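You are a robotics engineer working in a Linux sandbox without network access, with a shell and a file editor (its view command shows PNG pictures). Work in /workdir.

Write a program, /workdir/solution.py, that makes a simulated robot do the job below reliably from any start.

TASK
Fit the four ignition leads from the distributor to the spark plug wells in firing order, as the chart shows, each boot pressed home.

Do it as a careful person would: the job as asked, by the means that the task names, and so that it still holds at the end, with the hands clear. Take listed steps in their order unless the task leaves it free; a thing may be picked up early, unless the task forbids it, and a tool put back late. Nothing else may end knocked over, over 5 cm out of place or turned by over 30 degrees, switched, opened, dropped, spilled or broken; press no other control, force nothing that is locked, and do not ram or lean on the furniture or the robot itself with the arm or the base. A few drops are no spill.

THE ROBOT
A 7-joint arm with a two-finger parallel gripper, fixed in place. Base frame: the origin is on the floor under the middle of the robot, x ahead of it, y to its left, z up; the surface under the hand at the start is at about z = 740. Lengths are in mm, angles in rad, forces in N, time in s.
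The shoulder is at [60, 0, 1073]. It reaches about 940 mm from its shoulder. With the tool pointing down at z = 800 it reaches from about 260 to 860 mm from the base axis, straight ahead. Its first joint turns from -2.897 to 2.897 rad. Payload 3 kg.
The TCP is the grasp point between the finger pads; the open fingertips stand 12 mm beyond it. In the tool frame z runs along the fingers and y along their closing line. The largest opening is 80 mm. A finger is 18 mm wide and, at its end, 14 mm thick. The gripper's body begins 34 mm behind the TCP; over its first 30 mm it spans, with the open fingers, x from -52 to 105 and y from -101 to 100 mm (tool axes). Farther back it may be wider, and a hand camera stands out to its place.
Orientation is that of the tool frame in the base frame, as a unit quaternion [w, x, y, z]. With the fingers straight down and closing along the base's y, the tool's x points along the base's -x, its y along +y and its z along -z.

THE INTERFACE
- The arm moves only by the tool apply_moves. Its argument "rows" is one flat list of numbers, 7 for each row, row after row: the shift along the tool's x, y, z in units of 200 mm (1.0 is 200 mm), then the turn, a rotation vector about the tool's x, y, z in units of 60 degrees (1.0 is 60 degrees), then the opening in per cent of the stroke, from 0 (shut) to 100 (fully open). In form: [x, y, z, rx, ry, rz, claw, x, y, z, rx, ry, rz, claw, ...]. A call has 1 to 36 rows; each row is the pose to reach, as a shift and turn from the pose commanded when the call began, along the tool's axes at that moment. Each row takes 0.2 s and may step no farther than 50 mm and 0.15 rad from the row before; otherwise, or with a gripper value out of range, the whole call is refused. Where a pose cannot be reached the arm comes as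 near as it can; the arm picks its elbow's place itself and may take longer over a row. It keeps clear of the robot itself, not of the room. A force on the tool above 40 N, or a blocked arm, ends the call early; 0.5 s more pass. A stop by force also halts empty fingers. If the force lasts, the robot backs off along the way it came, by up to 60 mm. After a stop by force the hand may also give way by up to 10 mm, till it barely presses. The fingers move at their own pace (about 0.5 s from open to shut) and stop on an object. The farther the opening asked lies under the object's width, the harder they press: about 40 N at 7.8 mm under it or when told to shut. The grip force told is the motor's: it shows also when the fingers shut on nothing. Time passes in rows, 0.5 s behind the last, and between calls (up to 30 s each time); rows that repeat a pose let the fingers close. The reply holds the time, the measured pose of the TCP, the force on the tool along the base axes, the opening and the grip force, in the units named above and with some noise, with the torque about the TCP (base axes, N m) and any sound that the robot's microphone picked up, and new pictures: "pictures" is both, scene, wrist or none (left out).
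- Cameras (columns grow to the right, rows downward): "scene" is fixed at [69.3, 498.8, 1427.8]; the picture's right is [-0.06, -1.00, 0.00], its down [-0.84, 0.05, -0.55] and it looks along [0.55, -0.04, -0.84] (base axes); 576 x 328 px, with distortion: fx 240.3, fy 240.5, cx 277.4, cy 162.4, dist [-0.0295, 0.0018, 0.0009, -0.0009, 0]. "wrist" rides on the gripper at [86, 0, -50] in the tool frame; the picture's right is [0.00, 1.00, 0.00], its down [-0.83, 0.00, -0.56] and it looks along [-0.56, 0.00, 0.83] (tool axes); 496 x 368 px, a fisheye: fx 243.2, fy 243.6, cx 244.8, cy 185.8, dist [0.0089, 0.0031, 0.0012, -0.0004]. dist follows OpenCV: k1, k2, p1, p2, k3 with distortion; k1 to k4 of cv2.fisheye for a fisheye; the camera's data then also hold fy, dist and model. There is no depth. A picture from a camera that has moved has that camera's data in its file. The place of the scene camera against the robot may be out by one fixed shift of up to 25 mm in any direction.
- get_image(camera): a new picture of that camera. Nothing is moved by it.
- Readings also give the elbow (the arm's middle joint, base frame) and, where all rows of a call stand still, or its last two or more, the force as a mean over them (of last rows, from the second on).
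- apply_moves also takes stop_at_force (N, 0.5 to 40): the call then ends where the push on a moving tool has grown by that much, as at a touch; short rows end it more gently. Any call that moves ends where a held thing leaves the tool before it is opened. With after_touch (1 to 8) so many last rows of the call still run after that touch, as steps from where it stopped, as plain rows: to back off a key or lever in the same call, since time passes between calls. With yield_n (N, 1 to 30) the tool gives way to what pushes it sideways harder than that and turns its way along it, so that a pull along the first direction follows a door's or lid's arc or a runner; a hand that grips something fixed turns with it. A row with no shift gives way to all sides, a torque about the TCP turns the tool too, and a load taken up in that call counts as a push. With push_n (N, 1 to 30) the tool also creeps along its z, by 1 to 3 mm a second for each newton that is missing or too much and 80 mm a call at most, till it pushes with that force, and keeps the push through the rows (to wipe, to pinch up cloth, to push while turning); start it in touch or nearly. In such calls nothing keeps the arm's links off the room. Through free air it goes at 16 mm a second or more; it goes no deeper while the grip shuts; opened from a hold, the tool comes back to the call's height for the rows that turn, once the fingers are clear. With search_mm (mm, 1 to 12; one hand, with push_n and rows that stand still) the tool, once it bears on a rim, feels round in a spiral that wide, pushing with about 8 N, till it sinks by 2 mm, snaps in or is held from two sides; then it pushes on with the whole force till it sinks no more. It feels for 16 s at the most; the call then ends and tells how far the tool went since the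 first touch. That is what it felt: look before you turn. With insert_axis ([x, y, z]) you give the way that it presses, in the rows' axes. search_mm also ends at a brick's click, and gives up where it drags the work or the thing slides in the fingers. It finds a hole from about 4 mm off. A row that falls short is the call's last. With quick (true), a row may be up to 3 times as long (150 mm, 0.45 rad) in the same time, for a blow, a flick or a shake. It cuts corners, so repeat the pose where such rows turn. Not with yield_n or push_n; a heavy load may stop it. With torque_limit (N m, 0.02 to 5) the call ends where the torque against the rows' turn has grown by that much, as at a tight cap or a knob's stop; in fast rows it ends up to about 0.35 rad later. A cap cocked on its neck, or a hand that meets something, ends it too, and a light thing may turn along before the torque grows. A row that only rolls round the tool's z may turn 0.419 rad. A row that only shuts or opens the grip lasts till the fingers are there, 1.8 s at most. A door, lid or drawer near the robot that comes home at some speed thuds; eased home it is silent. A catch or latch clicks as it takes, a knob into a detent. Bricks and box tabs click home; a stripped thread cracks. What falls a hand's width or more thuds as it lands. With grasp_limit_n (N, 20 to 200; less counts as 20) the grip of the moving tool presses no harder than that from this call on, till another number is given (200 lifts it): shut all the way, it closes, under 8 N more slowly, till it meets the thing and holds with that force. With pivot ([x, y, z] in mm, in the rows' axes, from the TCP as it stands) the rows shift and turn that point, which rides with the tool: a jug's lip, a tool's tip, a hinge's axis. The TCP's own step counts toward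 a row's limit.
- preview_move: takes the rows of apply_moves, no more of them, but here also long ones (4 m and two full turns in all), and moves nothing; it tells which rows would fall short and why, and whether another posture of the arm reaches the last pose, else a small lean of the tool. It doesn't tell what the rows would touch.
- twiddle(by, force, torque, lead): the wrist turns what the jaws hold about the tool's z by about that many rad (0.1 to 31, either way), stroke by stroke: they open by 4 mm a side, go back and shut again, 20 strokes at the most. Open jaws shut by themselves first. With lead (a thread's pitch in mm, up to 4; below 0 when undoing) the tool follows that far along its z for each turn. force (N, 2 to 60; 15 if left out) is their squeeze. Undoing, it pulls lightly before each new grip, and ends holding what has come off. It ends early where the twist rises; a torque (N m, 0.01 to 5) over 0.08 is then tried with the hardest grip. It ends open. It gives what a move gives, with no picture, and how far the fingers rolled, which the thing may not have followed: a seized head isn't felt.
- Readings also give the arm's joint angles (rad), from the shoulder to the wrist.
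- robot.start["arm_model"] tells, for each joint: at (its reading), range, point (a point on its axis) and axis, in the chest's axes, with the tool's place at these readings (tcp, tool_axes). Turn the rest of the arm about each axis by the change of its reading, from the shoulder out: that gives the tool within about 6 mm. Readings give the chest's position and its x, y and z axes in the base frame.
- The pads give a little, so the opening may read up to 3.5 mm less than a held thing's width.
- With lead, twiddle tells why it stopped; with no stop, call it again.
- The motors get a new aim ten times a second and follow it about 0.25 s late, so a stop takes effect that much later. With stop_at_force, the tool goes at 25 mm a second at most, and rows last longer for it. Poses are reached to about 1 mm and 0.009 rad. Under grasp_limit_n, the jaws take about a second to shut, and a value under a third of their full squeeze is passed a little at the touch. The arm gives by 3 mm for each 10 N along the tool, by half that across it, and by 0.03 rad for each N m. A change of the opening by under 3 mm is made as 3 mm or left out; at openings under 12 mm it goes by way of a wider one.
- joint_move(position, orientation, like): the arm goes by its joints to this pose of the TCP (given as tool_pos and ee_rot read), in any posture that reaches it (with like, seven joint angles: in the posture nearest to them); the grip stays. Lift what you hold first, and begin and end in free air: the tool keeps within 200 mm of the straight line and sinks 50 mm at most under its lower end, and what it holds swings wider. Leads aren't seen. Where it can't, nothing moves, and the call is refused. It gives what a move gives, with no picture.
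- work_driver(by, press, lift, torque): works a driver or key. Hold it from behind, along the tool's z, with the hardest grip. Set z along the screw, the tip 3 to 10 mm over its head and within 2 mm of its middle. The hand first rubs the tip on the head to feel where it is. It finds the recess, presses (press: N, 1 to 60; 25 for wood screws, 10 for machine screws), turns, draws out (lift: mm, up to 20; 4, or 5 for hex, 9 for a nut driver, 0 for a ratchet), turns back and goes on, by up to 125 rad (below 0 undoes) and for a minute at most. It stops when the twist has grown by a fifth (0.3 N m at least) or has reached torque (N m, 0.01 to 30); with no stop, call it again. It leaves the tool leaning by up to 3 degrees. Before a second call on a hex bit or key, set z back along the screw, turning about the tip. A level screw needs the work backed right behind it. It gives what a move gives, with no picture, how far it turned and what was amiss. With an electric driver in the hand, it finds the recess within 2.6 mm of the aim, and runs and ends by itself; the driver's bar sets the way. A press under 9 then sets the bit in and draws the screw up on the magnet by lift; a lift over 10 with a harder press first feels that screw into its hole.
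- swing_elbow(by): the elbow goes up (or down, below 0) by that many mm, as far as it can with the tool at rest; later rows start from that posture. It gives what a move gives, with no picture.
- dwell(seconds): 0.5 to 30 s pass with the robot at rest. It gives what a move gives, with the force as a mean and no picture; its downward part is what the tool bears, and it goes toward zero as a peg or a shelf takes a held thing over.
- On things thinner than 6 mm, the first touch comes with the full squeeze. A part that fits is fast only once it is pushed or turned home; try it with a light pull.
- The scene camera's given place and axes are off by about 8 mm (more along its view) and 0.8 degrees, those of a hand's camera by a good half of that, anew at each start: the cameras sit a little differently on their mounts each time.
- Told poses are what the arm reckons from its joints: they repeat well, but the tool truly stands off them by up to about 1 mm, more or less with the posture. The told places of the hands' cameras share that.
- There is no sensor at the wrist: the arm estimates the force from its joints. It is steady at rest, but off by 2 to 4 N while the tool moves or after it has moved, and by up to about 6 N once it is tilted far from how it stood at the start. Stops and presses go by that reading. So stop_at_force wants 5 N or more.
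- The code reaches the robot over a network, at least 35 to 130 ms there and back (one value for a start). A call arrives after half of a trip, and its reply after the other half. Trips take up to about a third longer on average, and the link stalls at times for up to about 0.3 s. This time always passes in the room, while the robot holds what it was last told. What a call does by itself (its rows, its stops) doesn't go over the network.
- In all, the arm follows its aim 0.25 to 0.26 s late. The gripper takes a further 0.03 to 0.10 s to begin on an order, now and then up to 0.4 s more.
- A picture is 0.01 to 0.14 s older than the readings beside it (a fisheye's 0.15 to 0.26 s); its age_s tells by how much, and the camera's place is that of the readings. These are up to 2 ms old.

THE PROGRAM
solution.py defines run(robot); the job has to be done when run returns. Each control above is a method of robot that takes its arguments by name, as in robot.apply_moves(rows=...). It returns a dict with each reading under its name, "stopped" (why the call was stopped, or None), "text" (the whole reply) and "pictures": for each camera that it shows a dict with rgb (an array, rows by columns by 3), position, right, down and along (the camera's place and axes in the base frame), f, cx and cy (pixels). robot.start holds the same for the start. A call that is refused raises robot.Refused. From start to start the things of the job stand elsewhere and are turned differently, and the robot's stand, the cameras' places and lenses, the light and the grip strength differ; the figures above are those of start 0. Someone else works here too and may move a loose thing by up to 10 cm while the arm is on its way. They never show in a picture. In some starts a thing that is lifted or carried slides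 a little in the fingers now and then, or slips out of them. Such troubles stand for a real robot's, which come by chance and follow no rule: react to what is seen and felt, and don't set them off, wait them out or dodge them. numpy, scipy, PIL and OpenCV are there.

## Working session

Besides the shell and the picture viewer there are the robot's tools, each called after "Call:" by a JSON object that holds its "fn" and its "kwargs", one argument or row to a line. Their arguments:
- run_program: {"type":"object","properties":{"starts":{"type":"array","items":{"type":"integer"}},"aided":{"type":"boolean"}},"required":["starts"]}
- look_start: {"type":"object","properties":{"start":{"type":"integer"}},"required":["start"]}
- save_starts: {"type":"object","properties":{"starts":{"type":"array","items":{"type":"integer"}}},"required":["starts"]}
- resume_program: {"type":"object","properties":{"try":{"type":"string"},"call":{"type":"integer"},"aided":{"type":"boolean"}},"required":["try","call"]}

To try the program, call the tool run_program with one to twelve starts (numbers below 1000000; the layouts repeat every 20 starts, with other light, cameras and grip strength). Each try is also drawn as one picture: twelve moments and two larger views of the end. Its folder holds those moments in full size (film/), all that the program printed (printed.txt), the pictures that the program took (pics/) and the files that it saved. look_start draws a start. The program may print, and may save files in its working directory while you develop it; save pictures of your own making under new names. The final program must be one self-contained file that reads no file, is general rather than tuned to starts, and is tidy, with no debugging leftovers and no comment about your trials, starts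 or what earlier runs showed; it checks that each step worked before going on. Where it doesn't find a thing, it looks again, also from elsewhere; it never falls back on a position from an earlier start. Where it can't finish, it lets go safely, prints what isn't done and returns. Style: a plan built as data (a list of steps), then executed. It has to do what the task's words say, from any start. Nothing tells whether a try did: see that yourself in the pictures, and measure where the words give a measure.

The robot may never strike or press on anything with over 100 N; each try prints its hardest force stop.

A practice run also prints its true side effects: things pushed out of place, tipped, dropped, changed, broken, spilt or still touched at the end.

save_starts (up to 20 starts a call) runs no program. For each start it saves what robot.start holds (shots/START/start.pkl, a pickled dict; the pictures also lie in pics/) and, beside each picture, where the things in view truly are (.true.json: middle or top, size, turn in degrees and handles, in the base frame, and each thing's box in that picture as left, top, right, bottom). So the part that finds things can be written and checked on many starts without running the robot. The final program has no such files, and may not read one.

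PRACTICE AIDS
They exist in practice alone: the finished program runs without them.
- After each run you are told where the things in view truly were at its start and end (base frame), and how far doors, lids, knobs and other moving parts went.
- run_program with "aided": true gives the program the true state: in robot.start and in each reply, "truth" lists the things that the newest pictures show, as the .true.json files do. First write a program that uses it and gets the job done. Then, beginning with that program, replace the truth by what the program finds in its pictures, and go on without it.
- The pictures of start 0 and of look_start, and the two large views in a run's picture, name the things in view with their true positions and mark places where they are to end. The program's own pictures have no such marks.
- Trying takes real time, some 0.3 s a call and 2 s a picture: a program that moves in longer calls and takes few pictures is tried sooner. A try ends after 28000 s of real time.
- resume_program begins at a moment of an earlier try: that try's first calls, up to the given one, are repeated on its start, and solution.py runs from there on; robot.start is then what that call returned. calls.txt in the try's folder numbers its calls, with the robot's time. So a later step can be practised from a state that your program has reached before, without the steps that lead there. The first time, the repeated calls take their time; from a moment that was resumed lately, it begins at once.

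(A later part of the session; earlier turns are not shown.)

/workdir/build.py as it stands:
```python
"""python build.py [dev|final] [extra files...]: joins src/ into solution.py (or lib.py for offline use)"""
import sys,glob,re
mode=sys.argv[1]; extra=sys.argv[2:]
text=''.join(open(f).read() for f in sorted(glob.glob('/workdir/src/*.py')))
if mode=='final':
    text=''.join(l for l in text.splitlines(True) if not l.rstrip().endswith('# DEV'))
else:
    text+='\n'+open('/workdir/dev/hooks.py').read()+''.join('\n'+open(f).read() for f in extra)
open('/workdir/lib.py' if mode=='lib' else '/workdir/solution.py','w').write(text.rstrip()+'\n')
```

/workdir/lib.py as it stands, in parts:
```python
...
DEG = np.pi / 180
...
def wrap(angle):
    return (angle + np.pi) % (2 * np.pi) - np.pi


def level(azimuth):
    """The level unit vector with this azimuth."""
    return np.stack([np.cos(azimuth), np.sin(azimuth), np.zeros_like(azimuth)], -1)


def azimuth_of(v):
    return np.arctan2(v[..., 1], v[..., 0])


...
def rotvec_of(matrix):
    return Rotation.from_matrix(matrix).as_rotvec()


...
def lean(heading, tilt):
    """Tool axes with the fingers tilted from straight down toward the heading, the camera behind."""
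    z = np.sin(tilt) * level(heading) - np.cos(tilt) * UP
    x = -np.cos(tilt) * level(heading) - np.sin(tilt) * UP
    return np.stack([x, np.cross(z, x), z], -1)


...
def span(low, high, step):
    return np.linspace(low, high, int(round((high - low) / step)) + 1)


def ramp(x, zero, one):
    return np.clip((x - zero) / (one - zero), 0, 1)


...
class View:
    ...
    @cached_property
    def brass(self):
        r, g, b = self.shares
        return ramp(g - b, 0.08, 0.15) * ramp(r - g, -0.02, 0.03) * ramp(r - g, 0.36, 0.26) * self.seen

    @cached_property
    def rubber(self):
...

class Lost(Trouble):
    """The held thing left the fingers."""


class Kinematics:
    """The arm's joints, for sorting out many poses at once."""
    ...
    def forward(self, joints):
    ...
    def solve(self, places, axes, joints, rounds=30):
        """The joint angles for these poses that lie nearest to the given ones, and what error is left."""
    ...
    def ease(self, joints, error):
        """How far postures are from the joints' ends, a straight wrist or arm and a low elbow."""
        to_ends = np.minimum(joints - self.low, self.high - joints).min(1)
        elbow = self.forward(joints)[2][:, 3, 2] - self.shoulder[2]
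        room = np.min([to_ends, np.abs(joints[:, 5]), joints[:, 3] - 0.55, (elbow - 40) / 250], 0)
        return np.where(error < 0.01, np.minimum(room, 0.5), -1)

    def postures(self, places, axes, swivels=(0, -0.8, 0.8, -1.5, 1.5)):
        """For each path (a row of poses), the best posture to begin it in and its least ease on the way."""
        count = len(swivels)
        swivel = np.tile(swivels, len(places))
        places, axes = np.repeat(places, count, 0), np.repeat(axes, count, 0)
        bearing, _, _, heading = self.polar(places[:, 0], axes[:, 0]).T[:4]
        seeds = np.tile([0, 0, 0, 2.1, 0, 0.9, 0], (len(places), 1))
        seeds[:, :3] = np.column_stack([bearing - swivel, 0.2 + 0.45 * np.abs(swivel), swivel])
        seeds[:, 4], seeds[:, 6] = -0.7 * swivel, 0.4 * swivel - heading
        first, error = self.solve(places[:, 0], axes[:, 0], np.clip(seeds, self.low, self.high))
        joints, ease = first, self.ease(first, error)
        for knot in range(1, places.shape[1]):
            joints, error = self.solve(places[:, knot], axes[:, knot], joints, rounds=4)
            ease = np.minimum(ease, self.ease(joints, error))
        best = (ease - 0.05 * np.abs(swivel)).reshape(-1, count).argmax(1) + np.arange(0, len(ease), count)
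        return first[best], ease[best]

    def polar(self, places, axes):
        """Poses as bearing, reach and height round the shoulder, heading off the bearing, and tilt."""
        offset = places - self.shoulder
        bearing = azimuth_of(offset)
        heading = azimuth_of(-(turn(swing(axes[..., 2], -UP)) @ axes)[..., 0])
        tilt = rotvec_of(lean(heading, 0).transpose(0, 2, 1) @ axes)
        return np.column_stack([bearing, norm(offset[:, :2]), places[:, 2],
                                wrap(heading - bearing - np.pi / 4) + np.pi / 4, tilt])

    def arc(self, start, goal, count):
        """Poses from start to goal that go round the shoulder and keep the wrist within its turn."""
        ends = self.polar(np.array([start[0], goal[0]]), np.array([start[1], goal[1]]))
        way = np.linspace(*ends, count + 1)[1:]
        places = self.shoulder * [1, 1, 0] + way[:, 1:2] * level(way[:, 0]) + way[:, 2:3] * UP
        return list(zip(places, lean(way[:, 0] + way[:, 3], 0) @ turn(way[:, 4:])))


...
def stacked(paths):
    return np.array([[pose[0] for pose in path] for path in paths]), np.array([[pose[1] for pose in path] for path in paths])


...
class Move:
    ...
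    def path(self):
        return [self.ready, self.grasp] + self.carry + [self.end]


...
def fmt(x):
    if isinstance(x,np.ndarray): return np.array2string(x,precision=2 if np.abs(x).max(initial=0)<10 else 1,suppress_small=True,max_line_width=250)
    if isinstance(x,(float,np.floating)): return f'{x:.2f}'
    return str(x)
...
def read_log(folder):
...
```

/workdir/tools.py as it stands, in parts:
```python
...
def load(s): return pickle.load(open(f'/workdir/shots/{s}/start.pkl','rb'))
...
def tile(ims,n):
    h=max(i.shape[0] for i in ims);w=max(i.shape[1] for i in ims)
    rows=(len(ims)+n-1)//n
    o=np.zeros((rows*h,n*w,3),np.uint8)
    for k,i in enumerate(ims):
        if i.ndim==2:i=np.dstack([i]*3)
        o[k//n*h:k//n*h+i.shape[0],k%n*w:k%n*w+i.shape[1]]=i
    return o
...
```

```bash
cd /workdir && sed -n '/^STEP/,$p' runs/010_start9/notes.txt | cut -c1-200
```

```text
STEP seat_plug1
   options 0 999 0 999
   options 0 999 0 999
   options 2 3.65 60 0.00
   mv 39.00 [ 153.4 -501.1  849.6] err [-0.14 -0.01 -0.46] F [ 1.7  0.3 -0.9] w 80.10 q [-1.34  0.28 -0.04  2.37  0.03  0.5   1.21]  
   pic 12 wrist seat_plug1
   mv 43.70 [  68.2 -509.6  849.6] err [ 0.41  0.05 -0.16] F [ 1.  -0.9  1.1] w 80.10 q [-1.55  0.28 -0.    2.37  0.01  0.5  -1.23]  
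   pic 13 wrist seat_plug1
    found plug boot [403.9 -69.7 -59.1] [ 0.59 -0.81 -0.01] 0.89
    found plug boot [262.3 -22.1 -62.9] [ 0.31 -0.53  0.79] 0.77
    found plug boot [441.3 -39.6 -66.3] [ 0.64 -0.74 -0.2 ] 0.51
  truth study est-true [0.05 0.75 1.41] tilt 89.97 90 yaw -102.00
   options 2 3.65 60 0.00
  move cost 13.07 alpha 45.00 [ 8.3  0.  18.6] ([392.0, -53.0, -53.0], -327.0, [-1.0, 44.0]) ([-122.0, -7.0, 19.0], -353.0, [0.0, -45.0])
   mv 46.20 [  68.6 -509.6  849.4] err [-0.2  0.2  0.2] F [ 1.1 -1.   1.2] w 32.50 q [-1.55  0.28 -0.    2.37  0.01  0.5  -1.23]  
   mv 48.70 [ 142.2 -523.1 1090. ] err [ 0.69 -0.11  0.13] F [-0.3 -0.6  2.1] w 32.50 q [-1.72  0.21  0.59  1.83 -0.71  1.68 -0.78]  
   mv 50.50 [ 142.2 -523.1  812.2] err [ 0.59  0.49 -0.  ] F [ 0.7 -0.4  0.5] w 32.50 q [-1.66  0.68  0.48  1.92 -0.96  1.36 -0.4 ]  
   pic 14 wrist seat_plug1
   mv 52.30 [ 124.2 -519.4  767.9] err [-0.02 -0.7  -0.16] F [-0.7  0.3  1.6] w 32.50 q [-1.65  0.75  0.43  1.92 -1.01  1.29 -0.37]  
   mv 53.50 [ 119.7 -518.5  756.8] err [-0.22 -0.33  0.53] F [ 0.8 -1.5  2.5] w 32.50 q [-1.65  0.77  0.41  1.92 -1.02  1.26 -0.35]  
   pic 15 wrist seat_plug1
   mv 55.20 [ 119.5 -518.8  757.3] err [ 0.   0.2 -0.1] F [ 0.8 -1.3  2.6] w 11.40 q [-1.65  0.77  0.41  1.92 -1.02  1.26 -0.35]  
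   mv 63.00 [ 503.  -186.6 1090. ] err [-20.  -47.9  -2.9] F [ 1.3 -0.7 -0.1] w 11.20 q [-1.48 -0.75  1.07  2.63  1.32  0.45 -0.81]  
   mv 64.70 [ 503.  -186.6 1090. ] err [ 0.67 -0.23 -0.27] F [ 0.4  0.1 -1.1] w 11.20 q [-1.42 -0.85  1.17  2.64  1.35  0.39 -0.62]  
   pic 16 wrist seat_plug1
   mv 69.80 [ 515.6 -187.6  863.9] err [-0.16  0.03 -0.02] F [ 0.4 -0.3  1.1] w 17.40 q [-1.93 -1.07  1.9   2.49  2.45  0.44 -1.28]  
   pic 17 wrist seat_plug1
  truth held est-true [ 0.49 -1.28  0.07] tilt 0.17 4 yaw -126.00
   mv 71.00 [ 515.2 -187.4  859.2] err [ 0.27 -0.24  0.57] F [0.6 0.1 0.7] w 17.70 q [-1.93 -1.08  1.91  2.48  2.46  0.45 -1.28]  
   mv 72.00 [ 515.2 -187.4  859.2] err [-0.23 -0.14 -0.13] F [1.1 0.2 0.4] w 17.70 q [-1.93 -1.09  1.92  2.48  2.47  0.44 -1.28]  
   mv 73.40 [ 515.2 -187.4  850.7] err [-0.13  0.06  5.97] F [ 1.  -0.2  2.2] w 17.70 q [-1.93 -1.1   1.92  2.48  2.48  0.45 -1.28] stopped in row 4: the force on the tool changed by as much as was as
  try 0.00 0.00 False [-0.13  0.06 -0.03]
   mv 74.30 [ 515.1 -187.3  860.7] err [-0.1  0.   0.4] F [ 1.5 -1.9 -0.7] w 17.70 q [-1.93 -1.09  1.91  2.49  2.46  0.44 -1.28]  
   mv 75.30 [ 514.  -186.4  859.2] err [ 0.06 -0.56 -0.53] F [ 2.1 -0.6  0.6] w 17.70 q [-1.93 -1.1   1.91  2.5   2.48  0.47 -1.29]  
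   mv 76.40 [ 514.  -186.4  859.2] err [-0.04  0.64  0.27] F [ 1.4 -0.7  0. ] w 17.70 q [-1.93 -1.09  1.91  2.49  2.46  0.45 -1.28]  
   mv 77.40 [ 514.  -186.4  859.2] err [ 0.26 -0.16  0.27] F [ 1.  -0.5  0.5] w 17.70 q [-1.93 -1.1   1.92  2.49  2.47  0.45 -1.28]  
   mv 78.90 [ 514.  -186.4  850.7] err [ 0.06 -0.36  6.27] F [-0.1  0.5  0.9] w 17.70 q [-1.93 -1.1   1.92  2.49  2.48  0.45 -1.28] stopped in row 4: the force on the tool changed by as much as was as
  try -1.50 0.00 False [ 0.06 -0.36  0.27]
   mv 79.80 [ 514.1 -186.8  861. ] err [0.  0.1 0. ] F [1.  0.1 0.9] w 17.70 q [-1.92 -1.09  1.91  2.49  2.46  0.45 -1.27]  
   mv 80.90 [ 516.4 -188.3  859.2] err [-0.12  0.17  0.17] F [ 1.4 -0.2  0.5] w 17.70 q [-1.93 -1.1   1.92  2.48  2.47  0.45 -1.27]  
   mv 82.40 [ 516.4 -188.3  850.7] err [-0.22  0.37  6.07] F [ 1.5 -0.1  0.4] w 17.70 q [-1.94 -1.1   1.92  2.48  2.46  0.46 -1.27] stopped in row 5: the force on the tool changed by as much as was as
  try 1.50 0.00 False [-0.22  0.37  0.07]
   mv 83.30 [ 516.2 -187.9  860.8] err [-0.1 -0.4 -0.3] F [ 0.3 -0.2  0.5] w 17.70 q [-1.93 -1.09  1.91  2.49  2.45  0.46 -1.27]  
   mv 84.40 [ 512.9 -185.5  859.2] err [ 0.64 -0.17  0.27] F [ 0.1 -0.6  0.1] w 17.70 q [-1.92 -1.1   1.91  2.49  2.47  0.45 -1.27]  
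   mv 85.50 [ 512.9 -185.5  859.2] err [-0.16  0.23  0.07] F [ 0.1 -0.4 -0.5] w 17.70 q [-1.92 -1.1   1.91  2.5   2.47  0.45 -1.27]  
   mv 86.90 [ 512.9 -185.5  850.7] err [-0.56 -0.27  6.27] F [-0.8 -0.7  1. ] w 17.70 q [-1.92 -1.11  1.92  2.5   2.48  0.46 -1.27] stopped in row 4: the force on the tool changed by as much as was as
  try -3.00 0.00 False [-0.56 -0.27  0.27]
   mv 87.80 [ 512.3 -185.8  861. ] err [0.2 0.3 0.2] F [ 0.  -0.5  0.3] w 17.70 q [-1.91 -1.1   1.9   2.5   2.46  0.46 -1.27]  
   mv 89.00 [ 517.6 -189.2  859.2] err [ 0.29 -0.01 -0.53] F [-0.2  0.5 -0.5] w 17.70 q [-1.94 -1.1   1.91  2.48  2.45  0.46 -1.26]  
   mv 90.10 [ 517.6 -189.2  859.2] err [ 0.39 -0.01  0.57] F [-0.6  0.4 -0.5] w 17.70 q [-1.94 -1.1   1.91  2.48  2.45  0.46 -1.26]  
   mv 91.10 [ 517.6 -189.2  859.2] err [-0.31 -0.01 -0.13] F [-0.1  0.2 -0.7] w 17.70 q [-1.94 -1.1   1.91  2.48  2.45  0.46 -1.26]  
   mv 92.80 [ 517.6 -189.2  850.7] err [ 0.29 -0.21 -0.53] F [ 1.3 -0.1 -0.2] w 17.70 q [-1.94 -1.14  1.93  2.47  2.49  0.47 -1.26]  
  try 3.00 0.00 True [ 0.29 -0.21 -6.53]
   mv 95.80 [ 517.9 -189.4  824.2] err [-1.3  0.5 14.7] F [ 0.3  1.3 -0.9] w 17.70 q [-1.93 -1.2   1.96  2.47  2.57  0.49 -1.27] stopped in row 12: the force on the tool changed by as much as was aske
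  press [ 1.4 -1.5 10.2] False
   mv 98.50 [ 516.6 -188.9  821.2] err [-0.4   0.3   7.77] F [ 0.4  5.4 23.4] w 17.70 q [-1.94 -1.23  1.98  2.46  2.62  0.49 -1.27]  HEARD snap
  press [ 0.97 -1.24  0.27] True
   mv 99.40 [ 516.2 -188.6  833.7] err [ 0.1   0.   -4.67] F [-1.2  5.3  9.5] w 17.70 q [-1.93 -1.23  1.98  2.46  2.62  0.49 -1.27]  
   mv 101.30 [ 516.3 -188.6  829. ] err [0.  0.1 0. ] F [ 1.6  1.7 -1.1] w 26.80 q [-1.93 -1.24  1.98  2.46  2.62  0.5  -1.27]  
   mv 103.30 [ 460.8 -145.   854.6] err [ 0.92 -0.76 -2.77] F [ 1.9 -0.4 -0.1] w 26.80 q [-1.7  -1.12  1.93  2.65  2.63  0.43 -1.27]  
STEP seat_pin1
   pic 18 wrist seat_pin1
   mv 105.40 [ 461.7 -145.8  851.8] err [ 0.1 -0.2  0. ] F [ 1.9 -0.5  0. ] w 79.60 q [-1.7  -1.12  1.93  2.65  2.63  0.43 -1.27]  
   mv 108.40 [ 461.4 -146.2 1090. ] err [-0.41  0.16 -0.07] F [ 1.8 -0.2  0. ] w 79.60 q [-1.12 -0.92  1.03  2.82  1.23  0.31 -0.45]  
   mv 110.70 [ 320.  -343.  1042.4] err [-0.68 -0.22 -0.  ] F [ 1.8  0.4 -0.7] w 79.60 q [-1.71 -0.52  0.68  2.6   0.8   0.93 -1.48]  
   pic 19 wrist seat_pin1
   mv 114.00 [ 414.1 -234.7 1090. ] err [ 0.18 -0.15  0.63] F [-1.1 -0.7  0.3] w 79.60 q [-0.57 -0.39 -0.01  2.42 -0.    1.1   0.01]  
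   pic 20 wrist seat_pin1
   mv 117.30 [ 492.9 -164.8 1042.4] err [ 0.33 -0.18  0.1 ] F [ 1.5 -1.1  0.5] w 79.60 q [-0.3  -0.26  0.03  2.47 -0.43  0.87  1.55]  
   pic 21 wrist seat_pin1
   mv 119.60 [ 526.8 -279.2 1082.4] err [-0.31 -0.45  0.11] F [ 0.9 -1.9  1. ] w 79.60 q [-0.37  0.11 -0.1   1.87 -0.2   1.39  0.76]  
   mv 121.50 [ 523.1 -358.9 1103.7] err [-0.06 -0.33  0.33] F [-0.3  0.   1.3] w 79.60 q [-0.67  0.48  0.01  1.26 -0.    1.91  0.  ]  
   pic 22 wrist seat_pin1
    found distributor boot [-174.4 -153.1  -62.9] [-0.18 -0.98  0.09] 0.79
  free [-177.8 -166.   -62.1] [-0.24 -0.97 -0.03] gap 193.27
  truth free est-true [-0.65  0.11  0.47] tilt 88.49 90 yaw -148.00
   options 0 999 0 999
```

View /workdir/runs/010_start9/film.png

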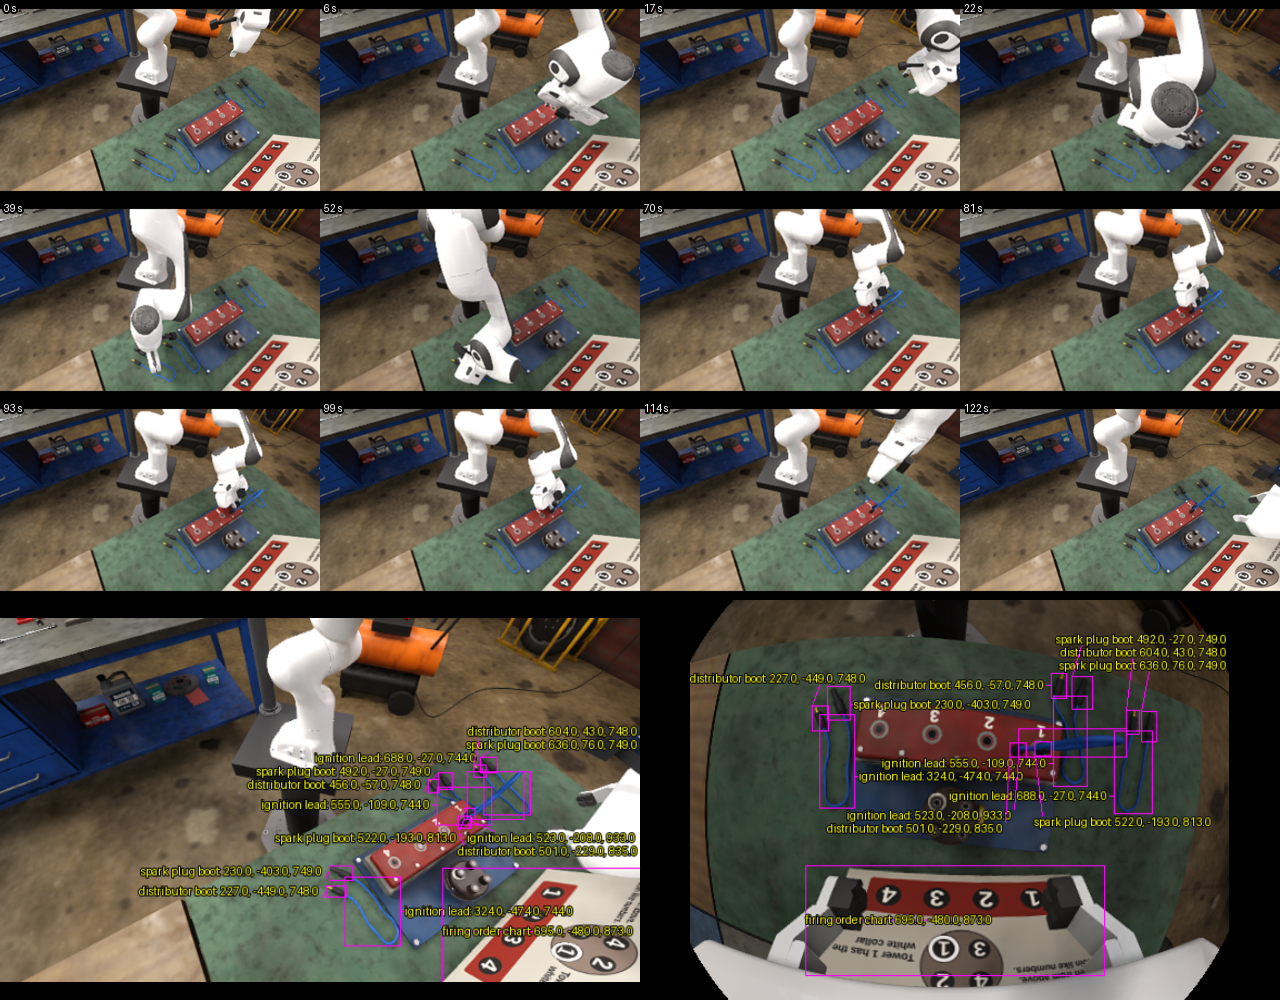

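```bash
cd /workdir && cat tools.py && python build.py lib && cat > dev/v1.py <<'E'
import sys; sys.path.insert(0,'/workdir')
from lib import *
import tools
V=read_log(sys.argv[1]); idx=[int(i) for i in sys.argv[2:]]
ims=[np.asarray(V[i].picture['rgb']) for i in idx]
ims=[cv2.resize(im,(744,552),interpolation=cv2.INTER_CUBIC) for im in ims]
while len(ims)%2: ims.append(ims[0]*0)
im=np.vstack([np.hstack(ims[i:i+2]) for i in range(0,len(ims),2)])
cv2.imwrite('tmp/v.png',im[...,::-1])
E
python dev/v1.py runs/010_start9 17 18 19 20 21 22
```

```text
import pickle,cv2,numpy as np,json
def load(s): return pickle.load(open(f'/workdir/shots/{s}/start.pkl','rb'))
def save(name,rgb,scale=1):
    im=cv2.resize(rgb,None,fx=scale,fy=scale,interpolation=cv2.INTER_CUBIC) if scale!=1 else rgb
    cv2.imwrite('/workdir/tmp/'+name,im[...,::-1] if im.ndim==3 else im)
def tile(ims,n):
    h=max(i.shape[0] for i in ims);w=max(i.shape[1] for i in ims)
    rows=(len(ims)+n-1)//n
    o=np.zeros((rows*h,n*w,3),np.uint8)
    for k,i in enumerate(ims):
        if i.ndim==2:i=np.dstack([i]*3)
        o[k//n*h:k//n*h+i.shape[0],k%n*w:k%n*w+i.shape[1]]=i
    return o
def project(c,P):
    P=np.asarray(P,float)-c['position']; x=P@c['right'];y=P@c['down'];z=P@c['along']
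    k=c['dist']
    if c['model']=='fisheye':
        r=np.hypot(x,y)+1e-9; th=np.arctan2(r,z); t2=th*th; s=th*(1+t2*(k[0]+t2*(k[1]+t2*(k[2]+t2*k[3]))))/r
        return np.stack([c['f']*x*s+c['cx'],c['fy']*y*s+c['cy']],-1)
    z=np.maximum(z,1e-3);x=x/z;y=y/z;r2=np.minimum(x*x+y*y,4);s=1+r2*(k[0]+r2*(k[1]+r2*k[4]))
    return np.stack([c['f']*(x*s+2*k[2]*x*y+k[3]*(r2+2*x*x))+c['cx'],c['fy']*(y*s+k[2]*(r2+2*y*y)+2*k[3]*x*y)+c['cy']],-1)
def ray(c,uv):
    uv=np.asarray(uv,float);K=np.array([[c['f'],0,c['cx']],[0,c['fy'],c['cy']],[0,0,1]])
    if c['model']=='fisheye':
        x=(uv[...,0]-c['cx'])/c['f'];y=(uv[...,1]-c['cy'])/c['fy'];td=np.hypot(x,y)+1e-9;th=td.copy();k=c['dist']
        for _ in range(8):
            t2=th*th;th=td/(1+t2*(k[0]+t2*(k[1]+t2*(k[2]+t2*k[3]))))
        v=np.stack([x/td*np.sin(th),y/td*np.sin(th),np.cos(th)],-1)
    else:
        n=cv2.undistortPoints(uv.reshape(-1,1,2),K,np.array(c['dist'])).reshape(uv.shape);v=np.concatenate([n,np.ones_like(n[...,:1])],-1);v/=np.linalg.norm(v,axis=-1,keepdims=True)
    return v@np.array([c['right'],c['down'],c['along']])
def onplane(c,uv,z):
    r=ray(c,uv);return c['position']+r*((z-c['position'][2])/r[...,2:3])
```

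View /workdir/tmp/v.png

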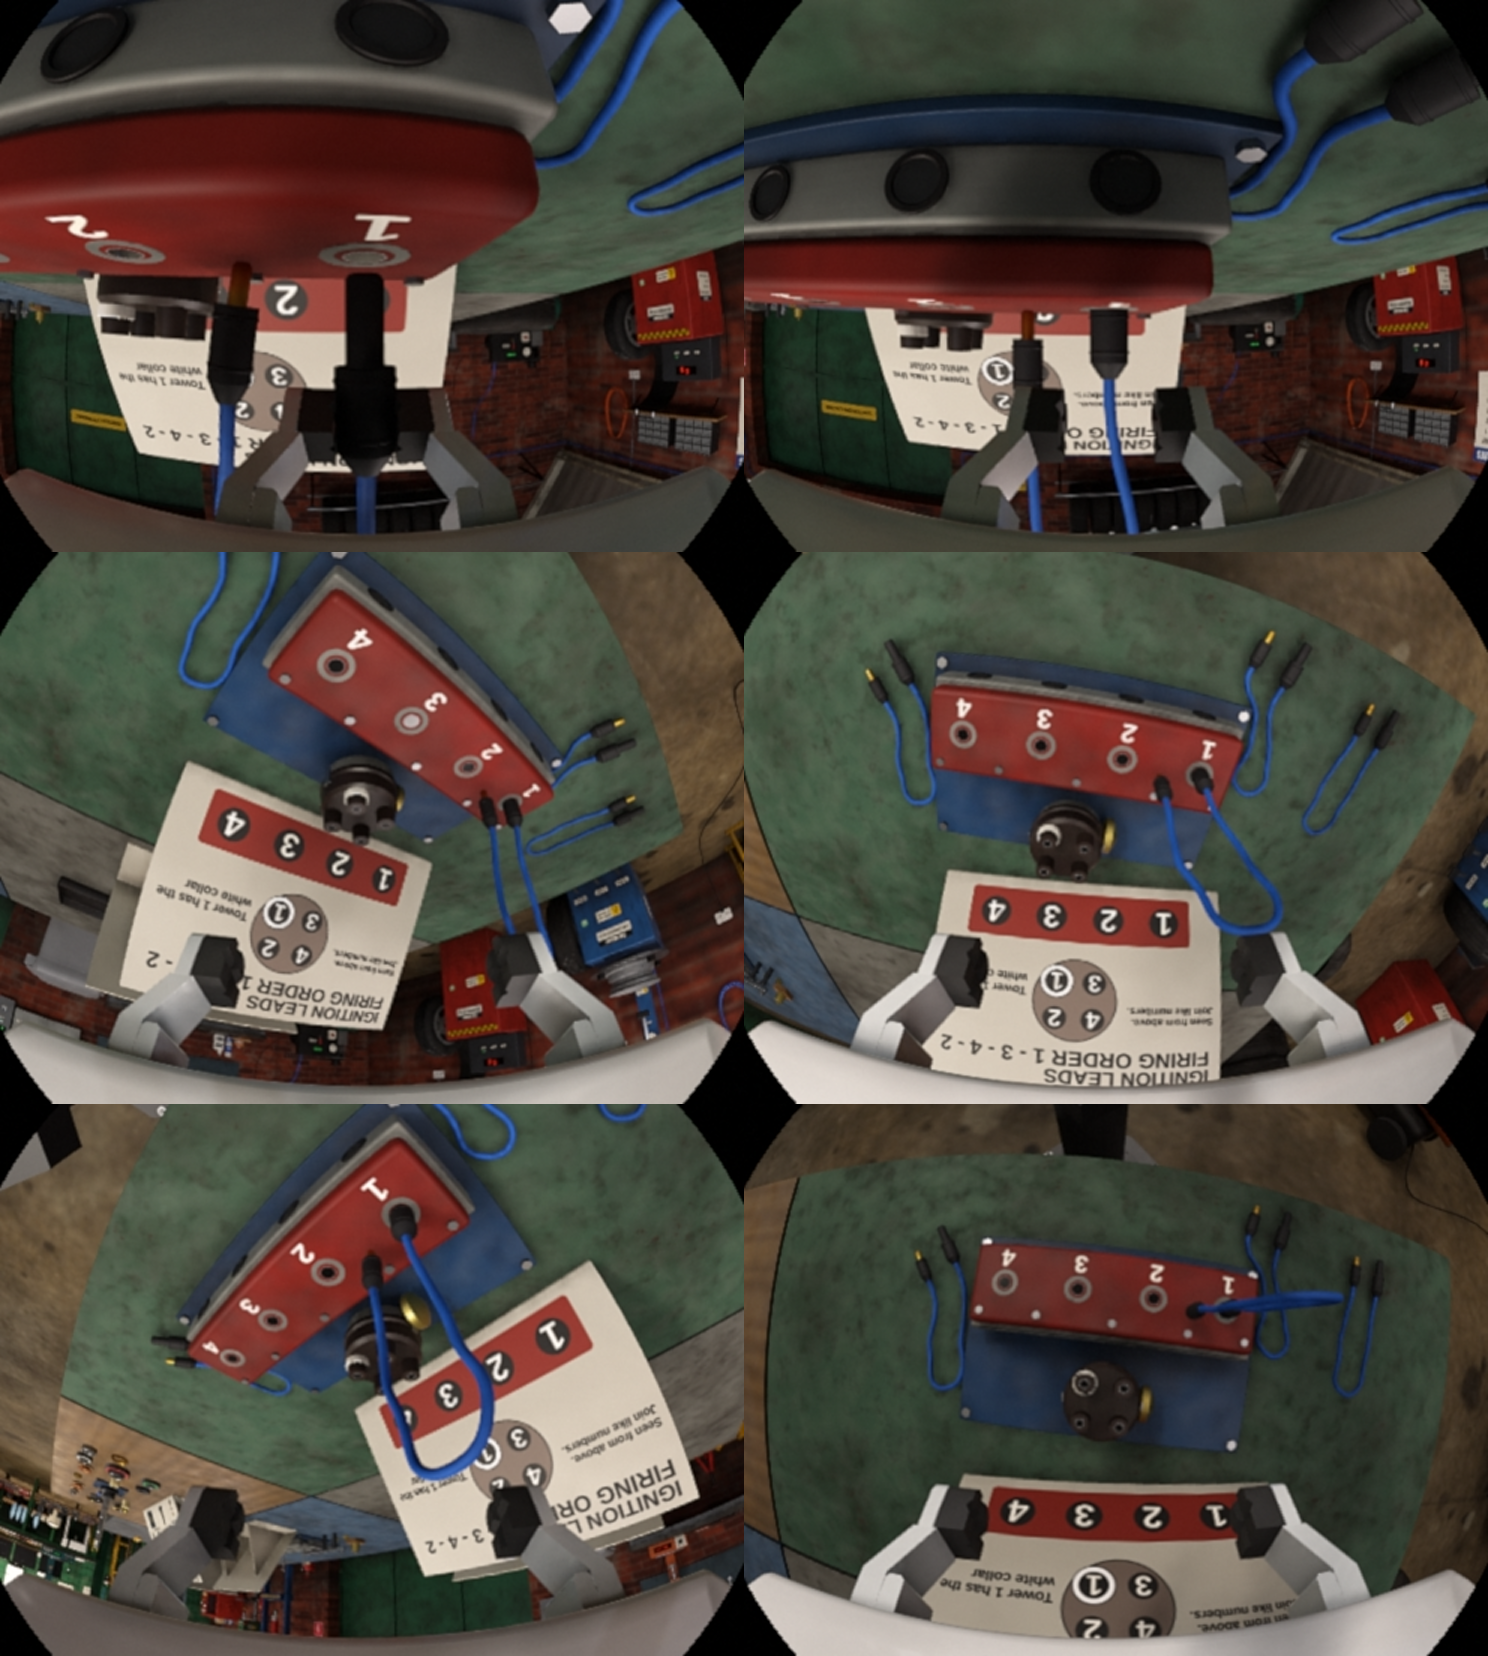

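```bash
cd /workdir && cat > dev/t20.py <<'E'
import sys; sys.path.insert(0,'/workdir')
from lib import *
import tools
S=tools.load(0); K=Kinematics(S); print(K.low,K.high)
rng=np.random.default_rng(0)
for r in (445,470,500,560):
  for head in (0,25,45):
    axes=lean(np.float64(head*DEG),40*DEG)
    zs=np.concatenate([span(820,1090,15)])
    N=400
    q=rng.uniform(K.low,K.high,(N,7))*0.8; q[:,3]=2.2; q[:,1]=np.abs(q[:,1])
    P=lambda z:np.tile([60+r-7,0,z],(N,1)); A=np.tile(axes,(N,1,1))
    q,e=K.solve(P(zs[0]),A,q,60); q0=q.copy(); ease=K.ease(q,e); e0=ease.copy(); out=[]
    for z in zs[1:]:
        q,e=K.solve(P(z),A,q,3); ease=np.minimum(ease,K.ease(q,e))
        if z in(925,1090):
            b=ease.argmax(); out.append(f'to {z:.0f}: {ease[b]:.2f} {fmt(q0[b])}->{fmt(q[b])}')
    print(r,head,' | '.join(out))
E
python dev/t20.py
```

```text
[-2.86234 -1.72788 -2.86234  0.10472 -2.86234 -0.57596 -3.64774] [2.86234 1.72788 2.86234 3.03687 2.86234 3.12414 2.07694]
445 0 to 925: 0.32 [-1.58  0.95  1.21  2.65 -2.54  0.66  1.69]->[-1.89  0.73  1.61  2.72 -2.15  0.48  1.54] | to 1090: 0.27 [-1.58  0.95  1.21  2.65 -2.54  0.66  1.69]->[-2.28  0.9   2.22  2.75 -1.33  0.62  0.9 ]
445 25 to 925: 0.32 [ 1.24  0.53 -1.15  2.65  2.29  0.75 -2.32]->[ 2.04  0.3  -1.97  2.71  1.92  0.49 -2.07] | to 1090: 0.28 [ 1.24  0.53 -1.15  2.65  2.29  0.75 -2.32]->[ 2.28  0.79 -2.39  2.71  1.34  0.87 -1.42]
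445 45 to 925: 0.34 [-0.76  0.3   0.69  2.56  1.85  0.36 -2.7 ]->[-0.8  -0.16  0.74  2.69  1.53  0.6  -2.18] | to 1090: 0.33 [-2.   -0.55  1.97  2.62  1.98  0.97 -2.44]->[-1.1  -0.78  0.81  2.62  1.32  1.23 -1.76]
470 0 to 925: 0.37 [ 1.56  1.03 -1.2   2.59  2.49  0.7  -1.6 ]->[ 1.79  0.84 -1.55  2.66  2.12  0.57 -1.44] | to 1090: 0.34 [ 1.53  0.98 -1.19  2.58  2.5   0.66 -1.66]->[ 2.18  0.86 -2.14  2.67  1.37  0.63 -0.93]
470 25 to 925: 0.39 [ 1.25  0.65 -1.16  2.59  2.27  0.81 -2.21]->[ 1.78  0.36 -1.73  2.65  1.9   0.56 -2.01] | to 1090: 0.36 [ 1.25  0.65 -1.16  2.59  2.27  0.81 -2.21]->[ 2.15  0.76 -2.28  2.63  1.39  0.89 -1.44]
470 45 to 925: 0.42 [-2.07 -0.58  2.03  2.55  1.96  0.96 -2.41]->[-1.44 -0.27  1.37  2.62  1.59  0.74 -2.16] | to 1090: 0.41 [ 1.12  0.63 -1.16  2.56  1.98  1.01 -2.39]->[ 1.95  0.74 -2.25  2.55  1.35  1.22 -1.77]
500 0 to 925: 0.41 [-1.45  0.99  1.17  2.49 -2.46  0.64  1.63]->[-1.67  0.75  1.47  2.56 -2.1   0.49  1.49] | to 1090: 0.41 [-1.45  0.99  1.17  2.49 -2.46  0.64  1.63]->[-2.07  0.8   2.06  2.58 -1.38  0.6   0.94]
500 25 to 925: 0.48 [ 1.18  0.69 -1.11  2.5   2.24  0.81 -2.16]->[ 1.57  0.36 -1.53  2.56  1.88  0.55 -1.99] | to 1090: 0.45 [ 1.18  0.69 -1.11  2.5   2.24  0.81 -2.16]->[ 2.07  0.67 -2.2   2.55  1.39  0.85 -1.44]
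500 45 to 925: 0.50 [ 0.18  0.33 -0.23  2.43  1.81  0.57 -2.5 ]->[ 0.21  0.02 -0.25  2.53  1.44  0.5  -2.12] | to 1090: 0.50 [ 1.09  0.71 -1.14  2.47  1.98  1.05 -2.33]->[ 1.85  0.69 -2.14  2.46  1.37  1.21 -1.76]
560 0 to 925: 0.40 [ 1.29  1.   -1.11  2.3   2.37  0.59 -1.58]->[ 1.44  0.75 -1.32  2.37  2.02  0.47 -1.43] | to 1090: 0.40 [ 1.29  1.   -1.11  2.3   2.37  0.59 -1.58]->[ 1.85  0.68 -1.87  2.4   1.36  0.55 -0.93]
560 25 to 925: 0.50 [-2.14 -0.71  2.17  2.31  2.16  0.74 -2.1 ]->[-1.95 -0.39  1.96  2.37  1.82  0.55 -1.91] | to 1090: 0.50 [ 1.07  0.78 -1.04  2.33  2.17  0.8  -2.05]->[ 1.86  0.52 -1.98  2.37  1.36  0.77 -1.42]
560 45 to 925: 0.50 [ 0.44  0.48 -0.5   2.26  1.77  0.68 -2.34]->[ 0.51  0.19 -0.56  2.35  1.44  0.59 -2.05] | to 1090: 0.50 [ 0.44  0.48 -0.5   2.26  1.77  0.68 -2.34]->[ 0.5  -0.19 -0.56  2.35  0.78  0.61 -1.44]
```

```bash
cd /workdir && python - <<'E'
import re
p='src/b_view.py'; s=open(p).read()
s=s.replace('''    def brass(self):
        r, g, b = self.shares
        return ramp(g - b, 0.08, 0.15) * ramp(r - g, -0.02, 0.03) * ramp(r - g, 0.36, 0.26) * self.seen
''','''    def brass(self):
        """Yellow to red, as brass mirrors the cover that it stands on."""
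        r, g, b = self.shares
        return ramp(r - b, 0.1, 0.18) * ramp(r - g, -0.02, 0.03) * self.seen
''')
open(p,'w').write(s)

p='src/f_arm.py'; s=open(p).read()
a=s.index('    def postures('); b=s.index('    def polar(')
s=s[:a]+'''    def trail(self, places, axes, joints):
        """The least ease on each path (a row of poses) when it is begun in these postures."""
        ease = 1
        for knot in range(places.shape[1]):
            joints, error = self.solve(places[:, knot], axes[:, knot], joints, rounds=3)
            ease = np.minimum(ease, self.ease(joints, error))
        return ease

    def postures(self, places, axes, stances=STANCES):
        """For each path, the best posture to begin it in and its least ease on the way."""
        count = len(stances)
        swivel, roll = np.tile(stances, (len(places), 1)).T
        places, axes = np.repeat(places, count, 0), np.repeat(axes, count, 0)
        seeds = np.tile([0, 0, 0, 2.1, 0, 0.9, 0], (len(places), 1))
        seeds[:, 0], seeds[:, 1] = azimuth_of(places[:, 0] - self.shoulder) - swivel, 0.2 + 0.5 * np.abs(swivel)
        seeds[:, 2], seeds[:, 4] = swivel, roll
        left = self.forward(seeds)[1].transpose(0, 2, 1) @ axes[:, 0]
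        middle = (self.low[6] + self.high[6]) / 2
        seeds[:, 6] = middle + wrap(np.arctan2(left[:, 1, 0] - left[:, 0, 1], left[:, 0, 0] + left[:, 1, 1]) - middle)
        first, _ = self.solve(places[:, 0], axes[:, 0], np.clip(seeds, self.low, self.high))
        ease = self.trail(places, axes, first)
        best = (ease - 0.04 * np.abs(swivel) - 0.02 * np.abs(roll)).reshape(-1, count).argmax(1)
        best += np.arange(0, len(ease), count)
        return first[best], ease[best]

'''+s[b:]
s=s.replace('''class Lost(Trouble):''','''STANCES = np.array([(0, 0)] + [(side * swivel, -side * roll) for swivel, roll in (
    (1.2, 0.8), (1.15, 2.3), (0.6, 0.4), (0.3, 1.8), (1.7, 1.0), (2.1, 1.2)) for side in (1, -1)])  # joints 3 and 5


class Lost(Trouble):''')
s=s.replace("(elbow - 40) / 250","(elbow + 40) / 250")
open(p,'w').write(s)
E
cat > dev/t21.py <<'E'
import sys; sys.path.insert(0,'/workdir')
from lib import *
import tools,time
S=tools.load(0); K=Kinematics(S)
# sign check of joint 7
q=np.array([[0,0,0,2.1,0,.9,0],[0,0,0,2.1,0,.9,.5]]); A=K.forward(q)[1]; print(rotvec_of(A[0].T@A[1]))
rng=np.random.default_rng(0)
for r in (445,500,650):
  for head in (-45,-25,0,25,45):
   out=[]
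   for b0,h0 in ((-40,0),(40,0),(-40,40),(40,-40)):
    axes=lean(np.float64(head*DEG),40*DEG)
    raised=(np.array([60,0,1050])+520*level(np.float64(b0*DEG)),lean(np.float64((b0+h0)*DEG),0))
    top=(np.array([60+r-7,0,1090.]),axes); end=(np.array([60+r-7,0,820.]),axes)
    path=[raised]+K.arc(raised,top,14)+K.arc(top,end,10)
    j,e=K.postures(*stacked([path])); out.append(f'{e[0]:.2f} {fmt(j[0][[1,2,4]])}')
   print(r,head,' | '.join(out))
E
python build.py lib; python dev/t21.py
```

```text
[4.99999911e-09 9.99999797e-09 5.00000000e-01]
445 -45 0.32 [ 0.5  -1.74  0.55] | 0.32 [ 0.77 -1.75  0.79] | 0.14 [ 0.5  -1.74  0.55] | 0.02 [-0.09  0.84  0.08]
445 -25 0.28 [ 0.5  -1.74  0.55] | 0.28 [ 0.77 -1.75  0.79] | 0.28 [ 0.5  -1.74  0.55] | 0.02 [ 0.77  1.75 -0.79]
445 0 0.27 [ 0.5  -1.74  0.55] | 0.27 [ 0.5   1.74 -0.55] | 0.26 [ 0.5  -1.74  0.55] | 0.26 [ 0.5   1.74 -0.55]
445 25 0.28 [-0.09  0.84  0.08] | 0.28 [ 0.5   1.74 -0.55] | 0.27 [-0.07  0.44  0.03] | 0.28 [ 0.5   1.74 -0.55]
445 45 0.30 [-0.06  0.    0.  ] | 0.31 [-0.09  0.84  0.08] | 0.31 [-0.06 -0.    0.  ] | 0.29 [-0.09  0.84  0.08]
500 -45 0.29 [ 0.5  -1.74  0.55] | 0.32 [ 0.77 -1.75  0.79] | 0.22 [ 0.5  -1.74  0.55] | 0.02 [-0.09  0.84  0.08]
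500 -25 0.38 [ 0.66 -1.74  0.7 ] | 0.27 [ 0.77 -1.75  0.79] | 0.37 [ 0.5  -1.74  0.55] | 0.01 [-0.09  0.84  0.08]
500 0 0.42 [ 0.77 -1.75  0.79] | 0.42 [ 0.77  1.75 -0.79] | 0.41 [ 0.5  -1.74  0.55] | 0.41 [ 0.5   1.74 -0.55]
500 25 0.45 [ 0.66 -1.74  0.7 ] | 0.38 [ 0.66  1.74 -0.7 ] | 0.45 [ 0.5  -1.74  0.55] | 0.37 [ 0.5   1.74 -0.55]
500 45 0.48 [-0.06  0.    0.  ] | 0.48 [-0.09  0.84  0.08] | 0.48 [-0.06 -0.    0.  ] | 0.47 [-0.09  0.84  0.08]
650 -45 0.27 [ 0.5  -1.74  0.55] | 0.31 [ 0.66 -1.74  0.7 ] | 0.28 [ 0.5  -1.74  0.55] | 0.28 [ 0.77 -1.75  0.79]
650 -25 0.35 [ 0.77 -1.75  0.79] | 0.26 [ 0.77 -1.75  0.79] | 0.35 [ 0.66 -1.74  0.7 ] | 0.23 [ 0.77  1.75 -0.79]
650 0 0.50 [ 0.77 -1.75  0.79] | 0.50 [ 0.77  1.75 -0.79] | 0.50 [ 0.77 -1.75  0.79] | 0.50 [ 0.77  1.75 -0.79]
650 25 0.50 [ 0.5  -1.74  0.55] | 0.45 [-0.09 -0.84 -0.08] | 0.50 [ 0.5  -1.74  0.55] | 0.50 [ 0.77 -1.75  0.79]
650 45 0.50 [-0.09 -0.84 -0.08] | 0.50 [-0.06  0.    0.  ] | 0.50 [-0.09 -0.84 -0.08] | 0.49 [-0.06  0.    0.  ]
```

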